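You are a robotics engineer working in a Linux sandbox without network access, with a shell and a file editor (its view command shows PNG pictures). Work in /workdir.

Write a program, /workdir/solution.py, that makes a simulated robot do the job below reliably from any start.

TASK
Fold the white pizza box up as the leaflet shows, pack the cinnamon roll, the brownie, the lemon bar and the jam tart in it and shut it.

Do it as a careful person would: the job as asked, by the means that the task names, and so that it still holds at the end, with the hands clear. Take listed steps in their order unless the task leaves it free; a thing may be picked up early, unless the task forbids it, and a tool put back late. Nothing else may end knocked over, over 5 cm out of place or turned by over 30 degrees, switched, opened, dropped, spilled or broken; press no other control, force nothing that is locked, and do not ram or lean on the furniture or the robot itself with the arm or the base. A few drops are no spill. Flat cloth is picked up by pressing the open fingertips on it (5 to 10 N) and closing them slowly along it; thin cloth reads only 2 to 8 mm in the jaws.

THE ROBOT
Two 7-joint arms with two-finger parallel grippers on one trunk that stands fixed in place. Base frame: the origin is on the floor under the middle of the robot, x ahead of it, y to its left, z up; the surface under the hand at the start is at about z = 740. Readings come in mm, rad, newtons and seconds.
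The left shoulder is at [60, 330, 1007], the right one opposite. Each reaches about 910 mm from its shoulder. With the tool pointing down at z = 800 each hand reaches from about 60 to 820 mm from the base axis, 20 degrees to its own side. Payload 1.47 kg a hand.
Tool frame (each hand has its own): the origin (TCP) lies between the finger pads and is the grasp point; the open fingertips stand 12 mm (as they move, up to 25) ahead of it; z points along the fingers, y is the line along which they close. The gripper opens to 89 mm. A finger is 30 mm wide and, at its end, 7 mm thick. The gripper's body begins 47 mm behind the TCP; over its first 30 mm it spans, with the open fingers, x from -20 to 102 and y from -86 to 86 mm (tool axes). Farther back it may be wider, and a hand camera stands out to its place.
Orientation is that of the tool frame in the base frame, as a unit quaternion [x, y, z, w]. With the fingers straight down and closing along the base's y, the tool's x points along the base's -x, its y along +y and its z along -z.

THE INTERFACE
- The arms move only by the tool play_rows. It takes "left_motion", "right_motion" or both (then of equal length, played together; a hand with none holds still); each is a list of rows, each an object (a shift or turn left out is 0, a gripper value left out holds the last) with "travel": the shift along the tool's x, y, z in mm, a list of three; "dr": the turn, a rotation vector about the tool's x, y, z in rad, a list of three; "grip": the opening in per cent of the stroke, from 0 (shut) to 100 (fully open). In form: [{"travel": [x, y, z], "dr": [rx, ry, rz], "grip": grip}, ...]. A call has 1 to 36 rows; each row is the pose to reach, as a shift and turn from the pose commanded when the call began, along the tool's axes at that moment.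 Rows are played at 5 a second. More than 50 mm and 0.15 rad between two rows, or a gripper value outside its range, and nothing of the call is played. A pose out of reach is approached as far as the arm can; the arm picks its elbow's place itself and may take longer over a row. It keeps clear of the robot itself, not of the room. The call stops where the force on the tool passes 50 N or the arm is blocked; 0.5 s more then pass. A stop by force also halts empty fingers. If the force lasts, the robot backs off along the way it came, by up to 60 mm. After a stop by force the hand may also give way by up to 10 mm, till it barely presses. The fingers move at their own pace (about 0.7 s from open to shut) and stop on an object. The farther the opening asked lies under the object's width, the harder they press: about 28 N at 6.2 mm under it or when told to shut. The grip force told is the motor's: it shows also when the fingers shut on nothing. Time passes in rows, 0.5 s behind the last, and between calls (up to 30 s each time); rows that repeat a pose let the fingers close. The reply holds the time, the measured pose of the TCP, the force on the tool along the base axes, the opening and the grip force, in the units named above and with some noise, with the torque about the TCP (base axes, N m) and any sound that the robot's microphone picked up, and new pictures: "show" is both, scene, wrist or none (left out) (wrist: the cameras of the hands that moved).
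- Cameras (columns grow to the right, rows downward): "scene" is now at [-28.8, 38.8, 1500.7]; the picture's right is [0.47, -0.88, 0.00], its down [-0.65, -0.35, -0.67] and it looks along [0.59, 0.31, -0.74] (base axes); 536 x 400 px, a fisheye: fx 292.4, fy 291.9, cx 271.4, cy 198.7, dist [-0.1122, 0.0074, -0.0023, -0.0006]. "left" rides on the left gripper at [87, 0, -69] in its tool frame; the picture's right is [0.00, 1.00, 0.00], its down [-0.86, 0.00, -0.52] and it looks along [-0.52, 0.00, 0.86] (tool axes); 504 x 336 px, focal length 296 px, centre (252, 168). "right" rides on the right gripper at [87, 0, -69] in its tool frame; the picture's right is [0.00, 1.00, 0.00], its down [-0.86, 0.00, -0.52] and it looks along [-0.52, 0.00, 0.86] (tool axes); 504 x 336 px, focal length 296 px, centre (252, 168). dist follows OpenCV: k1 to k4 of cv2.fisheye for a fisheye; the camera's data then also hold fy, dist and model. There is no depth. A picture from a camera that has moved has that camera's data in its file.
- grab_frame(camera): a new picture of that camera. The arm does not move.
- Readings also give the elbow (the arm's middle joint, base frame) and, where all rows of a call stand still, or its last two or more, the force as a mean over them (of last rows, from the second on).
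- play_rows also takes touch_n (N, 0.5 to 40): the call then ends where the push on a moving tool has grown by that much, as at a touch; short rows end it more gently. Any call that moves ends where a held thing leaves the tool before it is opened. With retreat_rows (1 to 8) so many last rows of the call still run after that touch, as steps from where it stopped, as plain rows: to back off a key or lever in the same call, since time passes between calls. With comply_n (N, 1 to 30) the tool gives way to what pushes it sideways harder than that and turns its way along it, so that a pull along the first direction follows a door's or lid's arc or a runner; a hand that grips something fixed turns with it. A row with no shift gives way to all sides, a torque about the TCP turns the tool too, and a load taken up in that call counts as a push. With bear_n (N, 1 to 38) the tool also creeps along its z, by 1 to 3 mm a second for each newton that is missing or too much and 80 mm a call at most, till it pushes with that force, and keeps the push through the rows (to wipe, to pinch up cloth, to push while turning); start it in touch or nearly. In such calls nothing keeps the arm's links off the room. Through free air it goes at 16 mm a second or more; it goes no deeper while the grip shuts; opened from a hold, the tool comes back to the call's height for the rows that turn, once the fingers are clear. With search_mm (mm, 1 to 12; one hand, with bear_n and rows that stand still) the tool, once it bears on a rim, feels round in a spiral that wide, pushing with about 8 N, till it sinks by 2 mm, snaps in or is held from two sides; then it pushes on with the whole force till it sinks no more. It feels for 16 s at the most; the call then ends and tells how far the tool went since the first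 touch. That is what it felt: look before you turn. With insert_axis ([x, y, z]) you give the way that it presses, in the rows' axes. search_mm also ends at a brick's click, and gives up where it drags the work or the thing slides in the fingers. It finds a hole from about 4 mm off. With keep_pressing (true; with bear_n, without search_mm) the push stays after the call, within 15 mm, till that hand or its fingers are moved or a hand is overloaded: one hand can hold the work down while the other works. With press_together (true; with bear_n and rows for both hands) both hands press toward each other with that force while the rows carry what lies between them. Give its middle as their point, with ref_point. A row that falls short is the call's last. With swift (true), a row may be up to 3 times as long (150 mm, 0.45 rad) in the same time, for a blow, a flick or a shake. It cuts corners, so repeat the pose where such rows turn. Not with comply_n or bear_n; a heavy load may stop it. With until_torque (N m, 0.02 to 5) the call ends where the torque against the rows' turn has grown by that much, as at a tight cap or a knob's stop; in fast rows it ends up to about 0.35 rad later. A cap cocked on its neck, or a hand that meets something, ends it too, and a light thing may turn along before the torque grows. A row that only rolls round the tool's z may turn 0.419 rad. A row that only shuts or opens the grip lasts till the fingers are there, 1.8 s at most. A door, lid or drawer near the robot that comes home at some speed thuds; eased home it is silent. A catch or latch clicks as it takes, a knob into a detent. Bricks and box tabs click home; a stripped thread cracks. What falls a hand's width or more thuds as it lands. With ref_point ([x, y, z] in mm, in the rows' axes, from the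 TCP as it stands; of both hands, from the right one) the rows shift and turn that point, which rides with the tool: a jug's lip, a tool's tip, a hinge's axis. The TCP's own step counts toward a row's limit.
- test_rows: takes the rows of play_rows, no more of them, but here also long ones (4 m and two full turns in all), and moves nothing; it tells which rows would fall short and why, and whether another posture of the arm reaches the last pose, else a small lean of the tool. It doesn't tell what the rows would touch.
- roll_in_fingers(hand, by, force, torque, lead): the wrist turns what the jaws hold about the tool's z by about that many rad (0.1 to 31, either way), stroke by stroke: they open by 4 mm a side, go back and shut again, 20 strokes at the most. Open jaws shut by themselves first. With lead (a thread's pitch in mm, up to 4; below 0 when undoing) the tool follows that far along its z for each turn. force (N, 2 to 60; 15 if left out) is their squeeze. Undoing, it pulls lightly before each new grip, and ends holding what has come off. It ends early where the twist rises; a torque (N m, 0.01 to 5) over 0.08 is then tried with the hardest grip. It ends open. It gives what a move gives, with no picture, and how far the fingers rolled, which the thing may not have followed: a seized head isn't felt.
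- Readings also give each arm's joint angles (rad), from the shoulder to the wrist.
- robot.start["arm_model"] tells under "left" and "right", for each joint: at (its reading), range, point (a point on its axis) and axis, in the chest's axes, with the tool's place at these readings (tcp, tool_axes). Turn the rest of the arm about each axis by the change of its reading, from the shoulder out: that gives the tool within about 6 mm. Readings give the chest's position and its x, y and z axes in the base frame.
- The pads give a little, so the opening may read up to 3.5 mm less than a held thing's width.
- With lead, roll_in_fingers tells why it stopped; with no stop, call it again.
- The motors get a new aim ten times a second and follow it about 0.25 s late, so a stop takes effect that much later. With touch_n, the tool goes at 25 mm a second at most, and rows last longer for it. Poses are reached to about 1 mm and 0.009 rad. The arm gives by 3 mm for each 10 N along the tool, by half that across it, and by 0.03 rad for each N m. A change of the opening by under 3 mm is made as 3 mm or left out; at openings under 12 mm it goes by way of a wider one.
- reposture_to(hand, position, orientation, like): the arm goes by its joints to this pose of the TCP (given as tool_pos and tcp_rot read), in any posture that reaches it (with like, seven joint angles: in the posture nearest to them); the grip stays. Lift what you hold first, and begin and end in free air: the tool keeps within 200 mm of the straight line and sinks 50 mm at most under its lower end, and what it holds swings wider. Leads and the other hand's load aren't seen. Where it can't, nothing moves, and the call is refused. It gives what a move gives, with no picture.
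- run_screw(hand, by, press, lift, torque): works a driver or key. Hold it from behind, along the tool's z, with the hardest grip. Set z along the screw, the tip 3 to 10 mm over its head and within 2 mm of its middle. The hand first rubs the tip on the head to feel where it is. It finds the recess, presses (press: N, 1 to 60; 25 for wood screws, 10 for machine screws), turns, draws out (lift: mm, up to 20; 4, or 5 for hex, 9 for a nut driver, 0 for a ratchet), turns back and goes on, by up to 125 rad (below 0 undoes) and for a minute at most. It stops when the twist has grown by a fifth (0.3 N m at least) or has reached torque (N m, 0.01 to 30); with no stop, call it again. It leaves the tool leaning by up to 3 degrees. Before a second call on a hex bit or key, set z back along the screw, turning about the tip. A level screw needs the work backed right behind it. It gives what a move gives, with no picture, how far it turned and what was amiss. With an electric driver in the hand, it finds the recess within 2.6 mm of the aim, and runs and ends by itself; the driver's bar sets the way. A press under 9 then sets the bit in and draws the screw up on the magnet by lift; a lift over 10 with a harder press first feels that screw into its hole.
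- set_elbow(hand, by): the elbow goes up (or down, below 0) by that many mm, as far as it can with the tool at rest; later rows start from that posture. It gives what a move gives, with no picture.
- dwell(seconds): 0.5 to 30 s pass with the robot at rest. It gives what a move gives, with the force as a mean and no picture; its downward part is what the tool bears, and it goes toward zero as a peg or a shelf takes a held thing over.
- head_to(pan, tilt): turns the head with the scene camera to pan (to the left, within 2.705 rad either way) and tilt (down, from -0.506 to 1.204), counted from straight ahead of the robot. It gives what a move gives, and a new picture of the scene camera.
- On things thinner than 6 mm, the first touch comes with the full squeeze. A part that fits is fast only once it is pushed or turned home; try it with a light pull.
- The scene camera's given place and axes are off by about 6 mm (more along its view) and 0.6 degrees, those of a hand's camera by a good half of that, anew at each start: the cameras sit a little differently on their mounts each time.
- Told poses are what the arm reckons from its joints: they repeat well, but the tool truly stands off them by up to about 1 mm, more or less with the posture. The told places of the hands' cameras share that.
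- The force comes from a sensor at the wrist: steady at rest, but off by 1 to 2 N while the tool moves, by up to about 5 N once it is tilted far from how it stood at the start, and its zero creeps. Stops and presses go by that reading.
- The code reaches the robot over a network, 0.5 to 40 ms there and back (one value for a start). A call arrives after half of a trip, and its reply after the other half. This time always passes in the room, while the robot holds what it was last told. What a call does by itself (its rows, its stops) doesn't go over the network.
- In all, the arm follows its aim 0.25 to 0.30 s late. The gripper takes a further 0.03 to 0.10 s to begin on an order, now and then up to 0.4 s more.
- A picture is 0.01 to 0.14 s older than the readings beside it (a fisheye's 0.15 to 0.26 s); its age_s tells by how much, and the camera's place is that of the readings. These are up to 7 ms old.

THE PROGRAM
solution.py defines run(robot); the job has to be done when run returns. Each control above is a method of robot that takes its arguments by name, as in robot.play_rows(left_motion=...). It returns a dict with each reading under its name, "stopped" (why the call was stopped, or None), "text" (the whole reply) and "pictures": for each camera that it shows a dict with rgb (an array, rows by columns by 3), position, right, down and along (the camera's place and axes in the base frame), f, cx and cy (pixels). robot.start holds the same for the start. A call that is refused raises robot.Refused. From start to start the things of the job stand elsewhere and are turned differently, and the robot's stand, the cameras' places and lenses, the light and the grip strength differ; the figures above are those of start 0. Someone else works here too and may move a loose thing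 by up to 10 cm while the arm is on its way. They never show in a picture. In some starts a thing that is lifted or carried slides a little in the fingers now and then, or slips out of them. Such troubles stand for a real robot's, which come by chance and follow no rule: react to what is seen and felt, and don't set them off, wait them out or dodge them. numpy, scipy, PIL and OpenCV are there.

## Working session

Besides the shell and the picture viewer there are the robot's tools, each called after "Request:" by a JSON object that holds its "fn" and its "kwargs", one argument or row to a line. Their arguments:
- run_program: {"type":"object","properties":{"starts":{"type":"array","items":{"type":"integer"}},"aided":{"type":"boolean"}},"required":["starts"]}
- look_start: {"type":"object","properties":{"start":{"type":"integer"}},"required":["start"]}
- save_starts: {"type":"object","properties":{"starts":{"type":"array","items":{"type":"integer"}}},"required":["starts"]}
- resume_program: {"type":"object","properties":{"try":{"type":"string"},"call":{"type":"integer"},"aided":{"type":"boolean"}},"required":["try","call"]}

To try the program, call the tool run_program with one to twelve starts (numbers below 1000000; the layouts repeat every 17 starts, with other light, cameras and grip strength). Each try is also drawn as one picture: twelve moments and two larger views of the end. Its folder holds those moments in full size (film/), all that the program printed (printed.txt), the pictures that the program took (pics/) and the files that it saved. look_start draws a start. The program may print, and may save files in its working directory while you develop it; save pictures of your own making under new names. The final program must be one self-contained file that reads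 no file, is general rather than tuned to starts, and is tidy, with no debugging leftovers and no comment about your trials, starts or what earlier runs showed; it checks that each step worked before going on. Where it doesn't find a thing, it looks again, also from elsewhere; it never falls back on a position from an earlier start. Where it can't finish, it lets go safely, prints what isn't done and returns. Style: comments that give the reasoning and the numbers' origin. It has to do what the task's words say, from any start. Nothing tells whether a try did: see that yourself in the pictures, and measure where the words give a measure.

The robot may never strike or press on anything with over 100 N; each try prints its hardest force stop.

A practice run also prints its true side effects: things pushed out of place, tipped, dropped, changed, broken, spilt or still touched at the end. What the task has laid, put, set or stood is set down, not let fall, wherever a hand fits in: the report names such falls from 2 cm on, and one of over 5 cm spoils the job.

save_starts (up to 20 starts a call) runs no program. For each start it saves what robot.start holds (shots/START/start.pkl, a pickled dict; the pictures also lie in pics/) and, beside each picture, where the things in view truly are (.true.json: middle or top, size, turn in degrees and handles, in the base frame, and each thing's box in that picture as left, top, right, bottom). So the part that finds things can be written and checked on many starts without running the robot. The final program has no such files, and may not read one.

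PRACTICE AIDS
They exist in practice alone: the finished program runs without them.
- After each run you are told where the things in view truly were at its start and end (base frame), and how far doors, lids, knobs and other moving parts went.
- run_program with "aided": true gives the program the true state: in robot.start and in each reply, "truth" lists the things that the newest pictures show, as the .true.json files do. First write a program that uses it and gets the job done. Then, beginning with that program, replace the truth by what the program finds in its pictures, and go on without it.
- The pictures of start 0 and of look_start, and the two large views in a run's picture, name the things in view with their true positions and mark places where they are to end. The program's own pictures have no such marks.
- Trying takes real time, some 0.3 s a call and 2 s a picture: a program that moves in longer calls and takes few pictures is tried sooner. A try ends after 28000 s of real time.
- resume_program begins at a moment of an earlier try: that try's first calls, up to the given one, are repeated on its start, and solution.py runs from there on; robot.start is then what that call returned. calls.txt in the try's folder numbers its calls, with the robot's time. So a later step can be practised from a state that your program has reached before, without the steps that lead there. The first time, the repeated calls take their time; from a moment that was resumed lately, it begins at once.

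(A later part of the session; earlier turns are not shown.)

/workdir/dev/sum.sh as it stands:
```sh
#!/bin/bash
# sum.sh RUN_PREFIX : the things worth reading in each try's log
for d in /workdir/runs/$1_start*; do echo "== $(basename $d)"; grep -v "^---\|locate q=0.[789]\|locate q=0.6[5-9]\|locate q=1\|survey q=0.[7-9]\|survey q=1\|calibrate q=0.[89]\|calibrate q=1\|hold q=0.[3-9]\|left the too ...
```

Request:
{"fn": "run_program", "kwargs": {
  "starts": [1,4,6,7,8,9,10,11,12,13,14,15],
  "aided": true
}}

```text
start 1: the program ran to its end; ended at 874 s after 500 calls; force stops 0; side effects: none; picture: runs/060_start1/film.png
truly, at the start (base frame, mm): white pizza box middle [413.0, 235.0, 741.0], turned 20.0 degrees; cinnamon roll middle [455.0, -134.0, 758.0], turned 86.0 degrees; white pizza box inside top [413.0, 237.0, 743.0], turned 20.0 degrees; brownie middle [545.0, -67.0, 755.0], turned 91.0 degrees; lemon bar middle [541.0, -139.0, 755.0], turned 82.0 degrees; jam tart middle [459.0, -62.0, 754.0], turned 86.0 degrees; leaflet middle [727.0, 359.0, 873.0], turned -98.0 degrees; white pizza box right back ear middle [474.0, 374.0, 741.0], turned to 0.0 degrees (shut 90.0, open 0.0); baking tin middle [500.0, -100.0, 744.0], turned 86.0 degrees; white pizza box right side middle [512.0, 271.0, 741.0], turned to 0.0 degrees (shut 90.0, open 0.0); white pizza box right lid wing middle [427.0, 473.0, 741.0], turned to 0.0 degrees (shut 90.0, open 0.0); white pizza box back wall middle [375.0, 338.0, 741.0], turned to -0.0 degrees (shut 90.0, open 0.0); white pizza box right front ear middle [551.0, 166.0, 741.0], turned to -0.0 degrees (shut 90.0, open 0.0); white pizza box inner wall middle [470.0, 81.0, 741.0], turned to 0.0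 degrees (shut 90.0, open 0.0); white pizza box lid middle [339.0, 437.0, 741.0], turned to 0.0 degrees (shut 90.0, open 0.0); white pizza box front wall middle [451.0, 131.0, 741.0], turned to -0.0 degrees (shut 90.0, open 0.0)
truly, at the end (base frame, mm): airlock bell middle [420.0, -680.0, 761.0], turned -90.0 degrees; white pizza box back wall middle [405.0, 224.0, 765.0], turned to 87.4 degrees (shut 90.0, open 0.0); baking tin middle [500.0, -100.0, 744.0], turned 86.0 degrees
truly, parts that move: white pizza box right back ear turns from 90 (shut) to 0 (open) degrees: 0 at the start, -21.8 to 147 on the way, 89.4 at the end; white pizza box right side turns from 90 (shut) to 0 (open) degrees: 0 at the start, 0 to 144 on the way, 89.3 at the end; white pizza box right lid wing turns from 90 (shut) to 0 (open) degrees: 0 at the start, 0 to 154 on the way, 90 at the end; white pizza box back wall turns from 90 (shut) to 0 (open) degrees: -0 at the start, -2 to 90.6 on the way, 87.4 at the end; white pizza box right front ear turns from 90 (shut) to 0 (open) degrees: -0 at the start, -21.8 to 158.1 on the way, 89.6 at the end; white pizza box inner wall turns from 90 (shut) to 0 (open) degrees: 0 at the start, 0 to 107.8 on the way, 90.2 at the end; white pizza box lid turns from 90 (shut) to 0 (open) degrees: 0 at the start, -0.2 to 93.1 on the way, 93.1 at the end; white pizza box front wall turns from 90 (shut) to 0 (open) degrees: -0 at the start, -4.3 to 90.7 on the way, 89.4 at the end

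start 4: the program ran to its end; ended at 906 s after 491 calls; force stops 0; side effects: none; picture: runs/060_start4/film.png
truly, at the start (base frame, mm): white pizza box middle [411.0, 188.0, 741.0], turned 171.0 degrees; cinnamon roll middle [561.0, -176.0, 758.0], turned 3.0 degrees; white pizza box inside top [411.0, 186.0, 743.0], turned 171.0 degrees; brownie middle [637.0, -258.0, 755.0], turned 8.0 degrees; lemon bar middle [566.0, -262.0, 755.0], turned -1.0 degrees; jam tart middle [633.0, -172.0, 754.0], turned 3.0 degrees; baking tin middle [599.0, -217.0, 744.0], turned 3.0 degrees; white pizza box back wall middle [394.0, 79.0, 741.0], turned to -0.0 degrees (shut 90.0, open 0.0); white pizza box left side middle [515.0, 171.0, 741.0], turned to 0.0 degrees (shut 90.0, open 0.0); white pizza box left back ear middle [498.0, 63.0, 741.0], turned to 0.0 degrees (shut 90.0, open 0.0); white pizza box right side middle [307.0, 204.0, 741.0], turned to -0.0 degrees (shut 90.0, open 0.0); white pizza box right back ear middle [290.0, 96.0, 741.0], turned to 0.0 degrees (shut 90.0, open 0.0); white pizza box front wall middle [429.0, 297.0, 741.0], turned to -0.0 degrees (shut 90.0, open 0.0); white pizza box lid middle [377.0, -25.0, 741.0], turned to -0.0 degrees (shut 90.0, open 0.0); white pizza box left lid wing middle [471.0, -43.0, 741.0], turned to 0.0 degrees (shut 90.0, open 0.0); white pizza box left front ear middle [533.0, 282.0, 741.0], turned to -0.0 degrees (shut 90.0, open 0.0)
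truly, at the end (base frame, mm): white pizza box back wall middle [430.0, 269.0, 765.0], turned to 87.4 degrees (shut 90.0, open 0.0); baking tin middle [599.0, -217.0, 744.0], turned 3.0 degrees
truly, parts that move: white pizza box back wall turns from 90 (shut) to 0 (open) degrees: -0 at the start, -1.9 to 90.5 on the way, 87.4 at the end; white pizza box left side turns from 90 (shut) to 0 (open) degrees: 0 at the start, -0.1 to 147.1 on the way, 90.4 at the end; white pizza box left back ear turns from 90 (shut) to 0 (open) degrees: 0 at the start, -29.6 to 145.8 on the way, 89.4 at the end; white pizza box right side turns from 90 (shut) to 0 (open) degrees: -0 at the start, -0 to 145.2 on the way, 89.3 at the end; white pizza box right back ear turns from 90 (shut) to 0 (open) degrees: 0 at the start, -25.2 to 144.7 on the way, 89.5 at the end; white pizza box front wall turns from 90 (shut) to 0 (open) degrees: -0 at the start, -2.6 to 90.6 on the way, 89.4 at the end; white pizza box lid turns from 90 (shut) to 0 (open) degrees: -0 at the start, -0.3 to 93.2 on the way, 93.2 at the end; white pizza box left lid wing turns from 90 (shut) to 0 (open) degrees: 0 at the start, 0 to 160.3 on the way, 93.9 at the end

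start 6: the program ran to its end; ended at 832 s after 468 calls; force stops 0; side effects: none; picture: runs/060_start6/film.png
truly, at the start (base frame, mm): white pizza box middle [481.0, 61.0, 741.0], turned 5.0 degrees; cinnamon roll middle [597.0, -190.0, 758.0], turned -67.0 degrees; white pizza box inside top [481.0, 62.0, 743.0], turned 5.0 degrees; brownie middle [545.0, -290.0, 755.0], turned -62.0 degrees; lemon bar middle [517.0, -224.0, 755.0], turned -71.0 degrees; jam tart middle [624.0, -257.0, 754.0], turned -67.0 degrees; white pizza box back wall middle [471.0, 171.0, 741.0], turned to -0.0 degrees (shut 90.0, open 0.0); white pizza box left side middle [377.0, 51.0, 741.0], turned to 0.0 degrees (shut 90.0, open 0.0); white pizza box left back ear middle [367.0, 160.0, 741.0], turned to 0.0 degrees (shut 90.0, open 0.0); white pizza box right side middle [586.0, 70.0, 741.0], turned to 0.0 degrees (shut 90.0, open 0.0); white pizza box front wall middle [491.0, -49.0, 741.0], turned to -0.0 degrees (shut 90.0, open 0.0); white pizza box right back ear middle [576.0, 179.0, 741.0], turned to 0.0 degrees (shut 90.0, open 0.0); white pizza box left front ear middle [387.0, -61.0, 741.0], turned to -0.0 degrees (shut 90.0, open 0.0); white pizza box wall top middle [494.0, -76.0, 741.0], turned to -0.0 degrees (shut 90.0, open 0.0); white pizza box lid middle [462.0, 275.0, 741.0], turned to 0.0 degrees (shut 90.0, open 0.0); white pizza box right front ear middle [596.0, -42.0, 741.0], turned to -0.0 degrees (shut 90.0, open 0.0)
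truly, at the end (base frame, mm): baking tin middle [571.0, -240.0, 744.0], turned -67.0 degrees; white pizza box back wall middle [482.0, 232.0, 765.0], turned to 87.4 degrees (shut 90.0, open 0.0)
truly, parts that move: white pizza box back wall turns from 90 (shut) to 0 (open) degrees: -0 at the start, -2 to 90.5 on the way, 87.4 at the end; white pizza box left side turns from 90 (shut) to 0 (open) degrees: 0 at the start, 0 to 146.7 on the way, 89.9 at the end; white pizza box left back ear turns from 90 (shut) to 0 (open) degrees: 0 at the start, -27.9 to 147.4 on the way, 89.4 at the end; white pizza box right side turns from 90 (shut) to 0 (open) degrees: 0 at the start, 0 to 143.5 on the way, 89.3 at the end; white pizza box front wall turns from 90 (shut) to 0 (open) degrees: -0 at the start, -0.9 to 90.6 on the way, 89.4 at the end; white pizza box right back ear turns from 90 (shut) to 0 (open) degrees: 0 at the start, -20.3 to 145.3 on the way, 89.4 at the end; white pizza box left front ear turns from 90 (shut) to 0 (open) degrees: -0 at the start, -27.9 to 157.4 on the way, 89.6 at the end; white pizza box wall top turns from 90 (shut) to 0 (open) degrees: -0 at the start, -0 to 98 on the way, 89.2 at the end

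start 7: the program ran to its end; ended at 889 s after 494 calls; force stops 0; side effects: none; picture: runs/060_start7/film.png
truly, at the start (base frame, mm): white pizza box middle [512.0, 219.0, 741.0], turned 51.0 degrees; cinnamon roll middle [588.0, -63.0, 758.0], turned -18.0 degrees; white pizza box inside top [511.0, 220.0, 743.0], turned 51.0 degrees; brownie middle [630.0, -167.0, 755.0], turned -13.0 degrees; lemon bar middle [562.0, -145.0, 755.0], turned -22.0 degrees; jam tart middle [657.0, -85.0, 754.0], turned -18.0 degrees; white pizza box back wall middle [426.0, 288.0, 741.0], turned to -0.0 degrees (shut 90.0, open 0.0); white pizza box left back ear middle [361.0, 205.0, 741.0], turned to 0.0 degrees (shut 90.0, open 0.0); white pizza box left side middle [447.0, 137.0, 741.0], turned to 0.0 degrees (shut 90.0, open 0.0); white pizza box right back ear middle [492.0, 369.0, 741.0], turned to 0.0 degrees (shut 90.0, open 0.0); white pizza box right side middle [578.0, 301.0, 741.0], turned to -0.0 degrees (shut 90.0, open 0.0); white pizza box lid middle [344.0, 353.0, 741.0], turned to -0.0 degrees (shut 90.0, open 0.0); baking tin middle [609.0, -115.0, 744.0], turned -18.0 degrees; white pizza box left lid wing middle [282.0, 281.0, 741.0], turned to 0.0 degrees (shut 90.0, open 0.0); white pizza box right lid wing middle [401.0, 429.0, 741.0], turned to 0.0 degrees (shut 90.0, open 0.0); white pizza box front wall middle [599.0, 150.0, 741.0], turned to -0.0 degrees (shut 90.0, open 0.0)
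truly, at the end (base frame, mm): white pizza box back wall middle [480.0, 234.0, 765.0], turned to 87.3 degrees (shut 90.0, open 0.0)
truly, parts that move: white pizza box back wall turns from 90 (shut) to 0 (open) degrees: -0 at the start, -1.9 to 90.6 on the way, 87.3 at the end; white pizza box left back ear turns from 90 (shut) to 0 (open) degrees: 0 at the start, -27.9 to 146.8 on the way, 89.4 at the end; white pizza box left side turns from 90 (shut) to 0 (open) degrees: 0 at the start, 0 to 146.5 on the way, 89.9 at the end; white pizza box right back ear turns from 90 (shut) to 0 (open) degrees: 0 at the start, -19.3 to 145.6 on the way, 89.4 at the end; white pizza box right side turns from 90 (shut) to 0 (open) degrees: -0 at the start, -0 to 143.1 on the way, 89.3 at the end; white pizza box lid turns from 90 (shut) to 0 (open) degrees: -0 at the start, -0.2 to 93.1 on the way, 93.1 at the end; white pizza box left lid wing turns from 90 (shut) to 0 (open) degrees: 0 at the start, 0 to 157.5 on the way, 92.6 at the end; white pizza box right lid wing turns from 90 (shut) to 0 (open) degrees: 0 at the start, -0.1 to 151.5 on the way, 88.9 at the end

start 8: the program ran to its end; ended at 910 s after 511 calls; force stops 0; side effects: none; picture: runs/060_start8/film.png
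truly, at the start (base frame, mm): white pizza box middle [425.0, 164.0, 741.0], turned -29.0 degrees; cinnamon roll middle [427.0, -193.0, 758.0], turned 128.0 degrees; white pizza box inside top [426.0, 165.0, 743.0], turned -29.0 degrees; brownie middle [451.0, -83.0, 755.0], turned 133.0 degrees; lemon bar middle [495.0, -140.0, 755.0], turned 124.0 degrees; jam tart middle [383.0, -136.0, 754.0], turned 128.0 degrees; white pizza box right side middle [517.0, 112.0, 741.0], turned to 0.0 degrees (shut 90.0, open 0.0); baking tin middle [439.0, -138.0, 744.0], turned 128.0 degrees; white pizza box front wall middle [371.0, 67.0, 741.0], turned to -0.0 degrees (shut 90.0, open 0.0); white pizza box back wall middle [479.0, 260.0, 741.0], turned to -0.0 degrees (shut 90.0, open 0.0); white pizza box left side middle [334.0, 215.0, 741.0], turned to 0.0 degrees (shut 90.0, open 0.0); white pizza box wall top middle [358.0, 44.0, 741.0], turned to -0.0 degrees (shut 90.0, open 0.0); white pizza box right front ear middle [462.0, 14.0, 741.0], turned to -0.0 degrees (shut 90.0, open 0.0); white pizza box right back ear middle [570.0, 208.0, 741.0], turned to 0.0 degrees (shut 90.0, open 0.0); white pizza box inner wall middle [345.0, 21.0, 741.0], turned to 0.0 degrees (shut 90.0, open 0.0); white pizza box left front ear middle [279.0, 117.0, 741.0], turned to -0.0 degrees (shut 90.0, open 0.0)
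truly, at the end (base frame, mm): white pizza box back wall middle [427.0, 287.0, 765.0], turned to 87.3 degrees (shut 90.0, open 0.0); baking tin middle [439.0, -138.0, 744.0], turned 128.0 degrees; white pizza box lid middle [425.0, 207.0, 788.0], turned to 92.9 degrees (shut 90.0, open 0.0); white pizza box left lid wing middle [350.0, 205.0, 770.0], turned to 94.1 degrees (shut 90.0, open 0.0); white pizza box left side middle [344.0, 201.0, 765.0], turned to 90.2 degrees (shut 90.0, open 0.0)
truly, parts that move: white pizza box right side turns from 90 (shut) to 0 (open) degrees: 0 at the start, 0 to 143.8 on the way, 89.2 at the end; white pizza box front wall turns from 90 (shut) to 0 (open) degrees: -0 at the start, -2.7 to 90.6 on the way, 89.4 at the end; white pizza box back wall turns from 90 (shut) to 0 (open) degrees: -0 at the start, -1.9 to 90.5 on the way, 87.3 at the end; white pizza box left side turns from 90 (shut) to 0 (open) degrees: 0 at the start, 0 to 146.5 on the way, 90.2 at the end; white pizza box wall top turns from 90 (shut) to 0 (open) degrees: -0 at the start, -0 to 98 on the way, 88.8 at the end; white pizza box right front ear turns from 90 (shut) to 0 (open) degrees: -0 at the start, -21.3 to 159.3 on the way, 89.6 at the end; white pizza box right back ear turns from 90 (shut) to 0 (open) degrees: 0 at the start, -21.3 to 147.2 on the way, 89.4 at the end; white pizza box inner wall turns from 90 (shut) to 0 (open) degrees: 0 at the start, 0 to 103.2 on the way, 90.3 at the end

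start 9: the program ran to its end; ended at 830 s after 474 calls; force stops 0; side effects: none; picture: runs/060_start9/film.png
truly, at the start (base frame, mm): white pizza box middle [447.0, 170.0, 741.0], turned -3.0 degrees; cinnamon roll middle [409.0, -151.0, 758.0], turned 76.0 degrees; white pizza box inside top [447.0, 171.0, 743.0], turned -3.0 degrees; brownie middle [509.0, -102.0, 755.0], turned 81.0 degrees; lemon bar middle [492.0, -172.0, 755.0], turned 72.0 degrees; jam tart middle [426.0, -81.0, 754.0], turned 76.0 degrees; white pizza box left side middle [342.0, 174.0, 741.0], turned to 0.0 degrees (shut 90.0, open 0.0); white pizza box back wall middle [452.0, 280.0, 741.0], turned to -0.0 degrees (shut 90.0, open 0.0); white pizza box front wall middle [442.0, 60.0, 741.0], turned to -0.0 degrees (shut 90.0, open 0.0); white pizza box right side middle [552.0, 165.0, 741.0], turned to 0.0 degrees (shut 90.0, open 0.0); white pizza box left back ear middle [347.0, 284.0, 741.0], turned to 0.0 degrees (shut 90.0, open 0.0); white pizza box wall top middle [441.0, 33.0, 741.0], turned to -0.0 degrees (shut 90.0, open 0.0); white pizza box left front ear middle [337.0, 62.0, 741.0], turned to -0.0 degrees (shut 90.0, open 0.0); baking tin middle [459.0, -127.0, 744.0], turned 76.0 degrees; white pizza box right back ear middle [556.0, 275.0, 741.0], turned to 0.0 degrees (shut 90.0, open 0.0); white pizza box inner wall middle [439.0, 6.0, 741.0], turned to 0.0 degrees (shut 90.0, open 0.0)
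truly, at the end (base frame, mm): baking tin middle [458.0, -128.0, 744.0], turned 77.0 degrees; white pizza box back wall middle [437.0, 236.0, 765.0], turned to 87.4 degrees (shut 90.0, open 0.0); airlock bell middle [470.0, -730.0, 761.0], turned -90.0 degrees
truly, parts that move: white pizza box left side turns from 90 (shut) to 0 (open) degrees: 0 at the start, 0 to 146.5 on the way, 90.2 at the end; white pizza box back wall turns from 90 (shut) to 0 (open) degrees: -0 at the start, -1.9 to 90.5 on the way, 87.4 at the end; white pizza box front wall turns from 90 (shut) to 0 (open) degrees: -0 at the start, -1.7 to 90.7 on the way, 89.4 at the end; white pizza box right side turns from 90 (shut) to 0 (open) degrees: 0 at the start, 0 to 145.1 on the way, 89.3 at the end; white pizza box left back ear turns from 90 (shut) to 0 (open) degrees: 0 at the start, -27.9 to 146.2 on the way, 89.4 at the end; white pizza box wall top turns from 90 (shut) to 0 (open) degrees: -0 at the start, -0 to 98 on the way, 89.3 at the end; white pizza box left front ear turns from 90 (shut) to 0 (open) degrees: -0 at the start, -27.9 to 156 on the way, 89.6 at the end; white pizza box right back ear turns from 90 (shut) to 0 (open) degrees: 0 at the start, -24.9 to 145.7 on the way, 89.4 at the end

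start 10: the program ran to its end; ended at 893 s after 506 calls; force stops 0; side effects: none; picture: runs/060_start10/film.png
truly, at the start (base frame, mm): white pizza box middle [371.0, 221.0, 741.0], turned -39.0 degrees; cinnamon roll middle [408.0, -97.0, 758.0], turned -46.0 degrees; white pizza box inside top [373.0, 223.0, 743.0], turned -39.0 degrees; brownie middle [395.0, -209.0, 755.0], turned -41.0 degrees; lemon bar middle [346.0, -157.0, 755.0], turned -50.0 degrees; jam tart middle [457.0, -149.0, 754.0], turned -46.0 degrees; baking tin middle [402.0, -153.0, 744.0], turned -46.0 degrees; white pizza box right front ear middle [382.0, 68.0, 741.0], turned to -0.0 degrees (shut 90.0, open 0.0); white pizza box right side middle [453.0, 155.0, 741.0], turned to 0.0 degrees (shut 90.0, open 0.0); white pizza box right back ear middle [522.0, 240.0, 741.0], turned to 0.0 degrees (shut 90.0, open 0.0); white pizza box back wall middle [441.0, 307.0, 741.0], turned to -0.0 degrees (shut 90.0, open 0.0); white pizza box front wall middle [302.0, 136.0, 741.0], turned to -0.0 degrees (shut 90.0, open 0.0); white pizza box wall top middle [285.0, 115.0, 741.0], turned to -0.0 degrees (shut 90.0, open 0.0); white pizza box left side middle [290.0, 288.0, 741.0], turned to 0.0 degrees (shut 90.0, open 0.0); white pizza box inner wall middle [268.0, 94.0, 741.0], turned to 0.0 degrees (shut 90.0, open 0.0); white pizza box left back ear middle [359.0, 373.0, 741.0], turned to 0.0 degrees (shut 90.0, open 0.0)
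truly, at the end (base frame, mm): baking tin middle [402.0, -153.0, 744.0], turned -46.0 degrees; white pizza box back wall middle [430.0, 230.0, 765.0], turned to 87.5 degrees (shut 90.0, open 0.0)
truly, parts that move: white pizza box right front ear turns from 90 (shut) to 0 (open) degrees: -0 at the start, -21 to 152.3 on the way, 89.6 at the end; white pizza box right side turns from 90 (shut) to 0 (open) degrees: 0 at the start, 0 to 143.7 on the way, 89.3 at the end; white pizza box right back ear turns from 90 (shut) to 0 (open) degrees: 0 at the start, -20.9 to 143.2 on the way, 89.4 at the end; white pizza box back wall turns from 90 (shut) to 0 (open) degrees: -0 at the start, -1.9 to 90.5 on the way, 87.5 at the end; white pizza box front wall turns from 90 (shut) to 0 (open) degrees: -0 at the start, -1.3 to 90.7 on the way, 89.4 at the end; white pizza box wall top turns from 90 (shut) to 0 (open) degrees: -0 at the start, -0 to 97.9 on the way, 88.2 at the end; white pizza box left side turns from 90 (shut) to 0 (open) degrees: 0 at the start, 0 to 146.5 on the way, 89.8 at the end; white pizza box inner wall turns from 90 (shut) to 0 (open) degrees: 0 at the start, 0 to 109.3 on the way, 91 at the end

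start 11: the program ran to its end; ended at 885 s after 502 calls; force stops 0; side effects: none; picture: runs/060_start11/film.png
truly, at the start (base frame, mm): white pizza box middle [388.0, 175.0, 741.0], turned 10.0 degrees; cinnamon roll middle [526.0, -276.0, 758.0], turned 159.0 degrees; white pizza box inside top [388.0, 176.0, 743.0], turned 10.0 degrees; brownie middle [491.0, -170.0, 755.0], turned 164.0 degrees; lemon bar middle [558.0, -196.0, 755.0], turned 155.0 degrees; jam tart middle [459.0, -250.0, 754.0], turned 159.0 degrees; baking tin middle [508.0, -223.0, 744.0], turned 159.0 degrees; white pizza box front wall middle [406.0, 66.0, 741.0], turned to -0.0 degrees (shut 90.0, open 0.0); white pizza box right front ear middle [510.0, 81.0, 741.0], turned to -0.0 degrees (shut 90.0, open 0.0); white pizza box right side middle [492.0, 192.0, 741.0], turned to 0.0 degrees (shut 90.0, open 0.0); white pizza box wall top middle [411.0, 39.0, 741.0], turned to -0.0 degrees (shut 90.0, open 0.0); white pizza box inner wall middle [415.0, 13.0, 741.0], turned to 0.0 degrees (shut 90.0, open 0.0); white pizza box left front ear middle [303.0, 46.0, 741.0], turned to -0.0 degrees (shut 90.0, open 0.0); white pizza box left side middle [284.0, 157.0, 741.0], turned to 0.0 degrees (shut 90.0, open 0.0); white pizza box back wall middle [369.0, 283.0, 741.0], turned to -0.0 degrees (shut 90.0, open 0.0); white pizza box right back ear middle [473.0, 300.0, 741.0], turned to 0.0 degrees (shut 90.0, open 0.0)
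truly, at the end (base frame, mm): baking tin middle [508.0, -223.0, 744.0], turned 159.0 degrees; white pizza box back wall middle [425.0, 274.0, 765.0], turned to 87.4 degrees (shut 90.0, open 0.0); airlock bell middle [470.0, -730.0, 761.0], turned -90.0 degrees; white pizza box lid middle [429.0, 193.0, 788.0], turned to 93.1 degrees (shut 90.0, open 0.0)
truly, parts that move: white pizza box front wall turns from 90 (shut) to 0 (open) degrees: -0 at the start, -1.3 to 90.6 on the way, 89.4 at the end; white pizza box right front ear turns from 90 (shut) to 0 (open) degrees: -0 at the start, -24.5 to 155.7 on the way, 89.6 at the end; white pizza box right side turns from 90 (shut) to 0 (open) degrees: 0 at the start, 0 to 144.9 on the way, 89.5 at the end; white pizza box wall top turns from 90 (shut) to 0 (open) degrees: -0 at the start, -0.1 to 98 on the way, 87.2 at the end; white pizza box inner wall turns from 90 (shut) to 0 (open) degrees: 0 at the start, 0 to 108.6 on the way, 91.9 at the end; white pizza box left front ear turns from 90 (shut) to 0 (open) degrees: -0 at the start, -27.9 to 156.3 on the way, 89.6 at the end; white pizza box left side turns from 90 (shut) to 0 (open) degrees: 0 at the start, 0 to 146.5 on the way, 90 at the end; white pizza box back wall turns from 90 (shut) to 0 (open) degrees: -0 at the start, -1.9 to 90.5 on the way, 87.4 at the end

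start 12: the program ran to its end; ended at 794 s after 447 calls; force stops 0; side effects: none; picture: runs/060_start12/film.png
truly, at the start (base frame, mm): white pizza box middle [439.0, 46.0, 741.0], turned 11.0 degrees; cinnamon roll middle [394.0, -344.0, 758.0], turned 85.0 degrees; white pizza box inside top [439.0, 48.0, 743.0], turned 11.0 degrees; brownie middle [486.0, -281.0, 755.0], turned 90.0 degrees; lemon bar middle [479.0, -352.0, 755.0], turned 81.0 degrees; jam tart middle [400.0, -272.0, 754.0], turned 85.0 degrees; white pizza box right side middle [543.0, 66.0, 741.0], turned to 0.0 degrees (shut 90.0, open 0.0); white pizza box front wall middle [460.0, -62.0, 741.0], turned to -0.0 degrees (shut 90.0, open 0.0); white pizza box wall top middle [465.0, -88.0, 741.0], turned to -0.0 degrees (shut 90.0, open 0.0); white pizza box left side middle [336.0, 27.0, 741.0], turned to 0.0 degrees (shut 90.0, open 0.0); white pizza box right front ear middle [563.0, -45.0, 741.0], turned to -0.0 degrees (shut 90.0, open 0.0); white pizza box back wall middle [419.0, 155.0, 741.0], turned to -0.0 degrees (shut 90.0, open 0.0); white pizza box inner wall middle [470.0, -114.0, 741.0], turned to 0.0 degrees (shut 90.0, open 0.0); white pizza box left front ear middle [357.0, -83.0, 741.0], turned to -0.0 degrees (shut 90.0, open 0.0); white pizza box right back ear middle [522.0, 174.0, 741.0], turned to 0.0 degrees (shut 90.0, open 0.0); white pizza box left back ear middle [316.0, 135.0, 741.0], turned to 0.0 degrees (shut 90.0, open 0.0)
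truly, at the end (base frame, mm): baking tin middle [440.0, -312.0, 744.0], turned 85.0 degrees; white pizza box back wall middle [442.0, 270.0, 765.0], turned to 87.3 degrees (shut 90.0, open 0.0)
truly, parts that move: white pizza box right side turns from 90 (shut) to 0 (open) degrees: 0 at the start, 0 to 144.9 on the way, 89.2 at the end; white pizza box front wall turns from 90 (shut) to 0 (open) degrees: -0 at the start, -0.9 to 90.6 on the way, 89.4 at the end; white pizza box wall top turns from 90 (shut) to 0 (open) degrees: -0 at the start, -0.1 to 98 on the way, 85.4 at the end; white pizza box left side turns from 90 (shut) to 0 (open) degrees: 0 at the start, 0 to 146 on the way, 89.8 at the end; white pizza box right front ear turns from 90 (shut) to 0 (open) degrees: -0 at the start, -24.2 to 156.4 on the way, 89.6 at the end; white pizza box back wall turns from 90 (shut) to 0 (open) degrees: -0 at the start, -1.9 to 90.5 on the way, 87.3 at the end; white pizza box inner wall turns from 90 (shut) to 0 (open) degrees: 0 at the start, 0 to 109.3 on the way, 93.7 at the end; white pizza box left front ear turns from 90 (shut) to 0 (open) degrees: -0 at the start, -27.5 to 156.8 on the way, 89.6 at the end

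start 13: the program ran to its end; ended at 808 s after 449 calls; force stops 0; side effects: none; picture: runs/060_start13/film.png
truly, at the start (base frame, mm): white pizza box middle [347.0, 82.0, 741.0], turned 15.0 degrees; cinnamon roll middle [441.0, -254.0, 758.0], turned -40.0 degrees; white pizza box inside top [347.0, 84.0, 743.0], turned 15.0 degrees; brownie middle [441.0, -366.0, 755.0], turned -35.0 degrees; lemon bar middle [386.0, -320.0, 755.0], turned -44.0 degrees; jam tart middle [496.0, -300.0, 754.0], turned -40.0 degrees; baking tin middle [441.0, -310.0, 744.0], turned -40.0 degrees; white pizza box front wall middle [375.0, -24.0, 741.0], turned to -0.0 degrees (shut 90.0, open 0.0); white pizza box right side middle [449.0, 109.0, 741.0], turned to -0.0 degrees (shut 90.0, open 0.0); white pizza box wall top middle [382.0, -50.0, 741.0], turned to -0.0 degrees (shut 90.0, open 0.0); white pizza box right front ear middle [478.0, 0.0, 741.0], turned to -0.0 degrees (shut 90.0, open 0.0); white pizza box inner wall middle [389.0, -76.0, 741.0], turned to -0.0 degrees (shut 90.0, open 0.0); white pizza box left side middle [246.0, 56.0, 741.0], turned to -0.0 degrees (shut 90.0, open 0.0); white pizza box back wall middle [319.0, 189.0, 741.0], turned to -0.0 degrees (shut 90.0, open 0.0); white pizza box left front ear middle [274.0, -53.0, 741.0], turned to -0.0 degrees (shut 90.0, open 0.0); white pizza box right back ear middle [421.0, 215.0, 741.0], turned to 0.0 degrees (shut 90.0, open 0.0)
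truly, at the end (base frame, mm): baking tin middle [441.0, -310.0, 744.0], turned -40.0 degrees; white pizza box back wall middle [427.0, 262.0, 765.0], turned to 87.3 degrees (shut 90.0, open 0.0)
truly, parts that move: white pizza box front wall turns from 90 (shut) to 0 (open) degrees: -0 at the start, -0 to 90.6 on the way, 89.4 at the end; white pizza box right side turns from 90 (shut) to 0 (open) degrees: -0 at the start, -0 to 144.8 on the way, 89.2 at the end; white pizza box wall top turns from 90 (shut) to 0 (open) degrees: -0 at the start, -0.1 to 98 on the way, 86.4 at the end; white pizza box right front ear turns from 90 (shut) to 0 (open) degrees: -0 at the start, -24.1 to 155.8 on the way, 89.6 at the end; white pizza box inner wall turns from 90 (shut) to 0 (open) degrees: -0 at the start, -0 to 109.3 on the way, 92.7 at the end; white pizza box left side turns from 90 (shut) to 0 (open) degrees: -0 at the start, -0 to 146.7 on the way, 89.9 at the end; white pizza box back wall turns from 90 (shut) to 0 (open) degrees: -0 at the start, -1.9 to 90.6 on the way, 87.3 at the end; white pizza box left front ear turns from 90 (shut) to 0 (open) degrees: -0 at the start, -27.9 to 153.8 on the way, 89.6 at the end

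start 14: the program ran to its end; ended at 836 s after 474 calls; force stops 0; side effects: none; picture: runs/060_start14/film.png
truly, at the start (base frame, mm): white pizza box middle [422.0, 226.0, 741.0], turned -7.0 degrees; cinnamon roll middle [369.0, -111.0, 758.0], turned 18.0 degrees; white pizza box inside top [422.0, 228.0, 743.0], turned -7.0 degrees; brownie middle [464.0, -171.0, 755.0], turned 23.0 degrees; lemon bar middle [395.0, -193.0, 755.0], turned 14.0 degrees; jam tart middle [437.0, -89.0, 754.0], turned 18.0 degrees; white pizza box front wall middle [409.0, 116.0, 741.0], turned to -0.0 degrees (shut 90.0, open 0.0); white pizza box wall top middle [406.0, 90.0, 741.0], turned to -0.0 degrees (shut 90.0, open 0.0); white pizza box right side middle [526.0, 214.0, 741.0], turned to 0.0 degrees (shut 90.0, open 0.0); white pizza box left side middle [317.0, 238.0, 741.0], turned to 0.0 degrees (shut 90.0, open 0.0); white pizza box right front ear middle [513.0, 102.0, 741.0], turned to -0.0 degrees (shut 90.0, open 0.0); white pizza box inner wall middle [403.0, 63.0, 741.0], turned to 0.0 degrees (shut 90.0, open 0.0); baking tin middle [416.0, -141.0, 744.0], turned 18.0 degrees; white pizza box left front ear middle [304.0, 126.0, 741.0], turned to -0.0 degrees (shut 90.0, open 0.0); white pizza box back wall middle [434.0, 335.0, 741.0], turned to -0.0 degrees (shut 90.0, open 0.0); white pizza box right back ear middle [538.0, 323.0, 741.0], turned to 0.0 degrees (shut 90.0, open 0.0)
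truly, at the end (base frame, mm): baking tin middle [416.0, -141.0, 744.0], turned 18.0 degrees; airlock bell middle [470.0, -680.0, 761.0], turned -90.0 degrees; white pizza box back wall middle [437.0, 234.0, 765.0], turned to 87.3 degrees (shut 90.0, open 0.0)
truly, parts that move: white pizza box front wall turns from 90 (shut) to 0 (open) degrees: -0 at the start, -3.3 to 90.7 on the way, 89.4 at the end; white pizza box wall top turns from 90 (shut) to 0 (open) degrees: -0 at the start, -0.1 to 98 on the way, 88.9 at the end; white pizza box right side turns from 90 (shut) to 0 (open) degrees: 0 at the start, 0 to 143.3 on the way, 89.2 at the end; white pizza box left side turns from 90 (shut) to 0 (open) degrees: 0 at the start, 0 to 145.8 on the way, 90.3 at the end; white pizza box right front ear turns from 90 (shut) to 0 (open) degrees: -0 at the start, -20.1 to 156.3 on the way, 89.6 at the end; white pizza box inner wall turns from 90 (shut) to 0 (open) degrees: 0 at the start, 0 to 100.3 on the way, 90.2 at the end; white pizza box left front ear turns from 90 (shut) to 0 (open) degrees: -0 at the start, -27.1 to 155.5 on the way, 89.6 at the end; white pizza box back wall turns from 90 (shut) to 0 (open) degrees: -0 at the start, -1.9 to 90.5 on the way, 87.3 at the end

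start 15: the program ran to its end; ended at 966 s after 550 calls; force stops 0; side effects: none; picture: runs/060_start15/film.png
truly, at the start (base frame, mm): white pizza box middle [462.0, 350.0, 741.0], turned -41.0 degrees; cinnamon roll middle [586.0, -79.0, 758.0], turned 125.0 degrees; white pizza box inside top [463.0, 351.0, 743.0], turned -41.0 degrees; brownie middle [616.0, 30.0, 755.0], turned 130.0 degrees; lemon bar middle [657.0, -29.0, 755.0], turned 121.0 degrees; jam tart middle [545.0, -20.0, 754.0], turned 125.0 degrees; baking tin middle [601.0, -25.0, 744.0], turned 125.0 degrees; white pizza box front wall middle [391.0, 266.0, 741.0], turned to -0.0 degrees (shut 90.0, open 0.0); white pizza box wall top middle [373.0, 246.0, 741.0], turned to -0.0 degrees (shut 90.0, open 0.0); white pizza box right side middle [542.0, 282.0, 741.0], turned to 0.0 degrees (shut 90.0, open 0.0); white pizza box right front ear middle [469.0, 196.0, 741.0], turned to -0.0 degrees (shut 90.0, open 0.0); white pizza box inner wall middle [356.0, 226.0, 741.0], turned to 0.0 degrees (shut 90.0, open 0.0); white pizza box left side middle [383.0, 419.0, 741.0], turned to 0.0 degrees (shut 90.0, open 0.0); white pizza box left front ear middle [309.0, 333.0, 741.0], turned to -0.0 degrees (shut 90.0, open 0.0); white pizza box back wall middle [534.0, 434.0, 741.0], turned to -0.0 degrees (shut 90.0, open 0.0); white pizza box right back ear middle [613.0, 365.0, 741.0], turned to 0.0 degrees (shut 90.0, open 0.0)
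truly, at the end (base frame, mm): airlock bell middle [520.0, -680.0, 761.0], turned -90.0 degrees; white pizza box back wall middle [432.0, 232.0, 765.0], turned to 89.1 degrees (shut 90.0, open 0.0)
truly, parts that move: white pizza box front wall turns from 90 (shut) to 0 (open) degrees: -0 at the start, -1.1 to 90.7 on the way, 89.4 at the end; white pizza box wall top turns from 90 (shut) to 0 (open) degrees: -0 at the start, -0.1 to 97.9 on the way, 89 at the end; white pizza box right side turns from 90 (shut) to 0 (open) degrees: 0 at the start, 0 to 145.1 on the way, 89.2 at the end; white pizza box right front ear turns from 90 (shut) to 0 (open) degrees: -0 at the start, -24.8 to 155.2 on the way, 89.6 at the end; white pizza box inner wall turns from 90 (shut) to 0 (open) degrees: 0 at the start, 0 to 109 on the way, 90.1 at the end; white pizza box left side turns from 90 (shut) to 0 (open) degrees: 0 at the start, 0 to 146.5 on the way, 90.1 at the end; white pizza box left front ear turns from 90 (shut) to 0 (open) degrees: -0 at the start, -27.9 to 157.1 on the way, 89.6 at the end; white pizza box back wall turns from 90 (shut) to 0 (open) degrees: -0 at the start, -1.9 to 90.6 on the way, 89.1 at the end
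```

```bash
cd /workdir; cp -r parts dev/parts_060; dev/sum.sh 060
```

```text
== 060_start1
 !! 247 act:868 left hand out of reach, approached as far as the arm can: row 1 (row 1: joint 4 at its end (1 is at the shoulder); short by 6.0 mm
 !! 272 act:868 left hand out of reach, approached as far as the arm can: row 1 (row 1: joint 4 at its end (1 is at the shoulder); short by 8.0 mm
The box is folded, packed and shut.
[450 t=874] end bw=87 lbe=89 rbe=89 ([406.0, 136.0, 741.0], 1.0, 0)
95 53 48 44 42 41 64 156 49 45 50 28 27 28 28 
== 060_start10
Folding the near wing: the finger does not get under the card
The box is folded, packed and shut.
[455 t=893] end bw=88 lbe=89 rbe=89 ([430.0, 142.0, 741.0], 0.0, 0)
133 53 50 44 44 41 66 117 49 48 51 30 27 30 31 
== 060_start11
Folding the near wing: the finger does not get under the card
Packing the lemon bar: a finger comes down on something
The box is folded, packed and shut.
[447 t=885] end bw=87 lbe=89 l=93 rbe=89 ([429.0, 186.0, 741.0], 3.0, 0)
      3 --- carry lemon bar
95 53 49 45 44 45 65 91 50 53 49 31 28 23 20 30 32 
== 060_start12
The box is folded, packed and shut.
[400 t=794] end bw=87 lbe=89 rbe=89 ([440.0, 183.0, 741.0], -1.0, 0)
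95 52 49 41 46 42 62 50 48 48 50 38 29 28 34 
== 060_start13
The box is folded, packed and shut.
[402 t=808] end bw=87 lbe=89 rbe=89 ([431.0, 174.0, 741.0], 3.0, 0)
98 52 50 45 44 41 65 51 48 49 49 33 41 29 32 
== 060_start14
The box is folded, packed and shut.
[427 t=836] end bw=87 lbe=89 rbe=89 ([438.0, 146.0, 741.0], 0.0, 0)
95 54 50 44 43 41 87 80 50 49 50 29 28 29 29 
== 060_start15
Folding the far wing: the finger does not get under the card
Folding the flap: the finger does not get under the card
The box is folded, packed and shut.
[496 t=966] end bw=89 lbe=90 rbe=90 ([433.0, 145.0, 741.0], 0.0, 0)
132 54 50 44 42 42 65 106 90 87 50 33 31 32 30 
== 060_start4
The box is folded, packed and shut.
[441 t=906] end bw=87 lbe=89 rbe=90 ([436.0, 182.0, 741.0], 4.0, 0)
197 54 49 46 43 43 63 59 50 48 50 30 30 32 32 
== 060_start6
The box is folded, packed and shut.
[421 t=832] end bw=87 lbe=89 ([483.0, 144.0, 741.0], 1.0, 0)
100 53 48 44 43 43 63 78 48 48 50 39 33 27 34 
== 060_start7
The box is folded, packed and shut.
[445 t=889] end bw=87 lbe=89 ([481.0, 147.0, 741.0], 1.0, 0)
135 55 50 44 46 42 90 78 48 50 49 31 34 29 29 
== 060_start8
Folding the near wing: the card's edge slips off the finger
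The box is folded, packed and shut.
[461 t=910] end bw=87 lbe=89 llw=94 ls=90 l=93 rbe=89 ([425.0, 200.0, 741.0], -1.0, 0)
135 54 49 46 43 42 65 117 58 49 49 32 30 28 32 
== 060_start9
The box is folded, packed and shut.
[427 t=830] end bw=87 lbe=89 rbe=89 ([437.0, 149.0, 741.0], 0.0, 0)
94 52 48 43 42 43 88 80 47 48 50 30 29 28 29 
```

```bash
cd /workdir && f(){ sed -E 's/ +/ /g; s/\[ /[/g; s/ \]/]/g; s/ q \[[^]]*\]//; s/STOP stopped in//' | cut -c1-200; }; grep -A14 "carry lemon" runs/060_start11/log.txt | head -16 | f; t0=$(grep "carry lemon" runs/060_start11/log.txt | head -1 | sed 's/.*t=//; s/\..*//'); awk -v a=$t0 '{match($0,/t=[0-9]+/); t=substr($0,RSTART+2,RLENGTH-2)+0; if(t>a && t<a+72) print}' runs/060_start11/calls.log | grep -v "look:\|in_tray q" | f; grep -h "  grip " runs/060_*/log.txt | awk '{print $2, $(NF-8),$(NF-6),$(NF-4)}' | head -0; grep -h "  grip " runs/060_*/log.txt | sed -E 's/ +/ /g; s/\[ /[/' | sort | cut -c7-
```

```text
--- carry lemon bar t=704.3
 grip lemon bar ask 40.2 is 41.3 F 3.5 score 0.86 off [-1.8 -3.2]
 !! 364 carry:1150 stopped in row 13 (right hand): the held thing left the tool; the commanded pose is now the measured one
 364 carry:1150 t=723 gap 312 r tip [18.5 -115.1 69.9] F [-0.1 -0.1 1.7] w 39.9 g 0  row 13 (right hand): the held thing left the tool
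Packing the lemon bar: stopped in row 13 (right hand): the held thing left the tool; the commanded pose is now the measured one
 tray [('cin', 0.9, 31.0, -33.0), ('bro', 0.9, 33.0, 37.0)]
--- carry lemon bar t=727.8
Packing the lemon bar: a finger comes down on something
 tray [('cin', 0.92, 31.0, -33.0), ('bro', 0.9, 33.0, 37.0)]
--- carry lemon bar t=748.7
 grip lemon bar ask 39.6 is 40.2 F 2.3 score 0.89 off [-2.3 -1.3]
 tray [('cin', 0.91, 32.0, -33.0), ('bro', 0.9, 34.0, 37.0), ('lem', 0.87, -31.0, 37.0)]
--- carry jam tart t=779.4
 grip jam tart ask 46.0 is 47.2 F 2.1 score 0.95 off [0.7 -0.6]
 tray [('cin', 0.9, 31.0, -33.0), ('bro', 0.9, 33.0, 37.0), ('lem', 0.89, -32.0, 37.0), ('jam', 0.94, -35.0, -31.0)]
--- Shutting the lid t=811.4
358 carry:1138 t=712 gap 403 r tip [111.2 -390.9 140.7] F [-0.7 -0.3 1.5] w 88.9 g 0 
359 carry:1139 t=713 gap 399 r tip [110.7 -390.8 49.9] F [-0.4 -0.8 2.] w 52.1 g 0 
360 carry:1141 t=714 gap 399 
361 carry:1143 t=717 gap 400 r tip [110.3 -391.2 7.8] F [-0.2 -0.7 1.6] w 52.1 g 0 
362 grip_softly:1126 t=718 gap 400 r tip [110.4 -391.2 7.6] F [-0.4 -0.6 2.] w 41.3 g 4 
363 carry:1149 t=720 gap 401 r tip [110.6 -390.9 70.] F [-0.2 -0.6 1.] w 41.3 g 3 
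364 carry:1150 t=723 gap 312 r tip [18.5 -115.1 69.9] F [-0.1 -0.1 1.7] w 39.9 g 0  row 13 (right hand): the held thing left the tool
365 let_go:633 t=724 gap 322 r tip [18.4 -115.8 110.1] F [-0.2 -0.7 1.5] w 39.9 g 0 
375 carry:1138 t=738 gap 348 r tip [40.9 -171.3 140.2] F [-0. -0.3 1.3] w 88.9 g 0 
376 carry:1139 t=740 gap 334 r tip [42.2 -172.2 50.8] F [0.4 -0.3 1.9] w 52.1 g 0 
377 carry:1141 t=741 gap 334 
378 carry:1143 t=743 gap 330 r tip [42.3 -172.6 21.8] F [-0. -0.3 1.9] w 52.1 g 1  row 10 (right hand): the force on the tool change
379 let_go:633 t=744 gap 347 r tip [41.1 -173.1 109.4] F [-0.1 -0.9 1.6] w 52.1 g 0 
386 carry:1138 t=755 gap 344 r tip [37.6 -168.4 140.2] F [-0.1 -0.6 1.6] w 88.9 g 0 
387 carry:1139 t=757 gap 329 r tip [37.8 -169.6 49.3] F [-0.6 -1.2 1.3] w 52.1 g 0 
388 carry:1141 t=758 gap 329 
389 carry:1143 t=761 gap 322 r tip [37.5 -169.3 9.3] F [-0. -0.6 1.7] w 52.1 g 0 
390 grip_softly:1126 t=762 gap 323 r tip [37.3 -169.1 9.2] F [-0.2 -0.6 1.1] w 40.2 g 1 
391 grip_softly:1129 t=763 gap 323 r tip [37.4 -169. 10.] F [-0.3 -0.6 1.4] w 45.5 g 0 
392 grip_softly:1126 t=765 gap 323 r tip [37.3 -169.1 9.1] F [-0. -0.6 1.6] w 40.2 g 2 
393 carry:1149 t=766 gap 335 r tip [37.8 -169.6 70.1] F [-0.3 -0.6 1.2] w 40.2 g 2 
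394 carry:1150 t=769 gap 194 r tip [-33.9 36. 71.] F [-0.1 -0.7 1.2] w 40.2 g 2 
395 carry:1153 t=773 gap 184 r tip [-33.2 36.9 10.7] F [-0.2 -0.6 2.1] w 40.2 g 2  row 16 (right hand): the force on the tool change
396 carry:1158 t=774 gap 185 r tip [-32.8 35.7 11.5] F [-0.3 -0.7 1.6] w 47.2 g 0 
brownie ask 39.3 is 40.3 F 3.3 score 0.86 off [0. 0.3]
brownie ask 39.3 is 40.8 F 3.6 score 0.84 off [-1. -0.2]
brownie ask 41.0 is 41.4 F 2.7 score 0.87 off [-0.3 -0.1]
brownie ask 41.0 is 41.5 F 2.3 score 0.86 off [-0.5 0.1]
brownie ask 41.0 is 41.8 F 3.2 score 0.84 off [0.1 0.8]
brownie ask 41.0 is 42.0 F 2.2 score 0.83 off [1.3 -0. ]
brownie ask 41.0 is 42.0 F 2.4 score 0.86 off [0.9 0.4]
brownie ask 41.0 is 42.0 F 3.0 score 0.84 off [1.3 1.3]
brownie ask 41.0 is 42.0 F 3.0 score 0.86 off [-1.1 0.5]
brownie ask 41.0 is 42.2 F 2.5 score 0.86 off [0.4 -0.2]
brownie ask 41.0 is 42.2 F 3.7 score 0.87 off [0.8 0.2]
brownie ask 41.0 is 42.5 F 3.3 score 0.86 off [-1. -0.4]
cinnamon roll ask 42.3 is 43.2 F 2.5 score 0.65 off [0.4 1.3]
cinnamon roll ask 42.3 is 43.5 F 2.6 score 0.71 off [-0.2 0.7]
cinnamon roll ask 42.3 is 43.5 F 2.7 score 0.78 off [2.7 1.5]
cinnamon roll ask 42.3 is 43.7 F 3.1 score 0.71 off [-0.9 -0.6]
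cinnamon roll ask 44.5 is 41.2 F 15.8 score 0.74 off [0.7 0. ]
cinnamon roll ask 44.5 is 43.6 F 3.9 score 0.76 off [0.2 1.1]
cinnamon roll ask 44.5 is 43.7 F 2.8 score 0.78 off [0.5 -2.1]
cinnamon roll ask 44.5 is 45.2 F 2.4 score 0.78 off [0.8 0.6]
cinnamon roll ask 44.5 is 45.2 F 2.5 score 0.74 off [-0.6 -0.2]
cinnamon roll ask 44.5 is 45.5 F 2.1 score 0.71 off [1.1 0.8]
cinnamon roll ask 44.5 is 45.5 F 2.7 score 0.70 off [-0.2 0.6]
cinnamon roll ask 44.5 is 45.6 F 2.3 score 0.74 off [0.7 0.7]
jam tart ask 44.0 is 45.2 F 3.7 score 0.95 off [-0. -0.8]
jam tart ask 44.0 is 45.4 F 3.7 score 0.95 off [-0.7 1.3]
jam tart ask 44.0 is 45.5 F 4.1 score 0.93 off [0.3 -0.1]
jam tart ask 46.0 is 46.7 F 2.1 score 0.95 off [0.2 0.1]
jam tart ask 46.0 is 47.2 F 2.1 score 0.95 off [0.7 -0.6]
jam tart ask 46.0 is 47.2 F 2.8 score 0.95 off [-0.5 1. ]
jam tart ask 46.0 is 47.4 F 2.3 score 0.95 off [-1.9 0.4]
jam tart ask 46.0 is 47.5 F 2.1 score 0.94 off [0.5 -0.5]
jam tart ask 46.0 is 47.5 F 3.2 score 0.95 off [0.4 -0.8]
jam tart ask 46.0 is 47.6 F 2.8 score 0.94 off [-0.1 -0.2]
jam tart ask 46.0 is 47.6 F 2.9 score 0.95 off [-0.1 0.7]
jam tart ask 46.0 is 47.7 F 2.1 score 0.95 off [0.4 -1.2]
lemon bar ask 39.6 is 40.2 F 2.3 score 0.89 off [-2.3 -1.3]
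lemon bar ask 39.6 is 41.1 F 3.6 score 0.78 off [-1. -0.5]
lemon bar ask 40.2 is 40.7 F 7.9 score 0.85 off [-2. -1.4]
lemon bar ask 40.2 is 41.0 F 3.4 score 0.88 off [0.3 2.2]
lemon bar ask 40.2 is 41.1 F 2.4 score 0.79 off [-0.4 0.1]
lemon bar ask 40.2 is 41.1 F 2.9 score 0.85 off [-0. 0.2]
lemon bar ask 40.2 is 41.1 F 3.1 score 0.88 off [-1.6 -0.4]
lemon bar ask 40.2 is 41.2 F 2.9 score 0.86 off [-0.5 -0.2]
lemon bar ask 40.2 is 41.2 F 3.2 score 0.73 off [-0.6 0.2]
lemon bar ask 40.2 is 41.2 F 3.4 score 0.88 off [1. 1.2]
lemon bar ask 40.2 is 41.3 F 3.0 score 0.88 off [1. 0.]
lemon bar ask 40.2 is 41.3 F 3.5 score 0.86 off [-1.8 -3.2]
lemon bar ask 40.2 is 41.3 F 3.6 score 0.83 off [0.1 -0. ]
```

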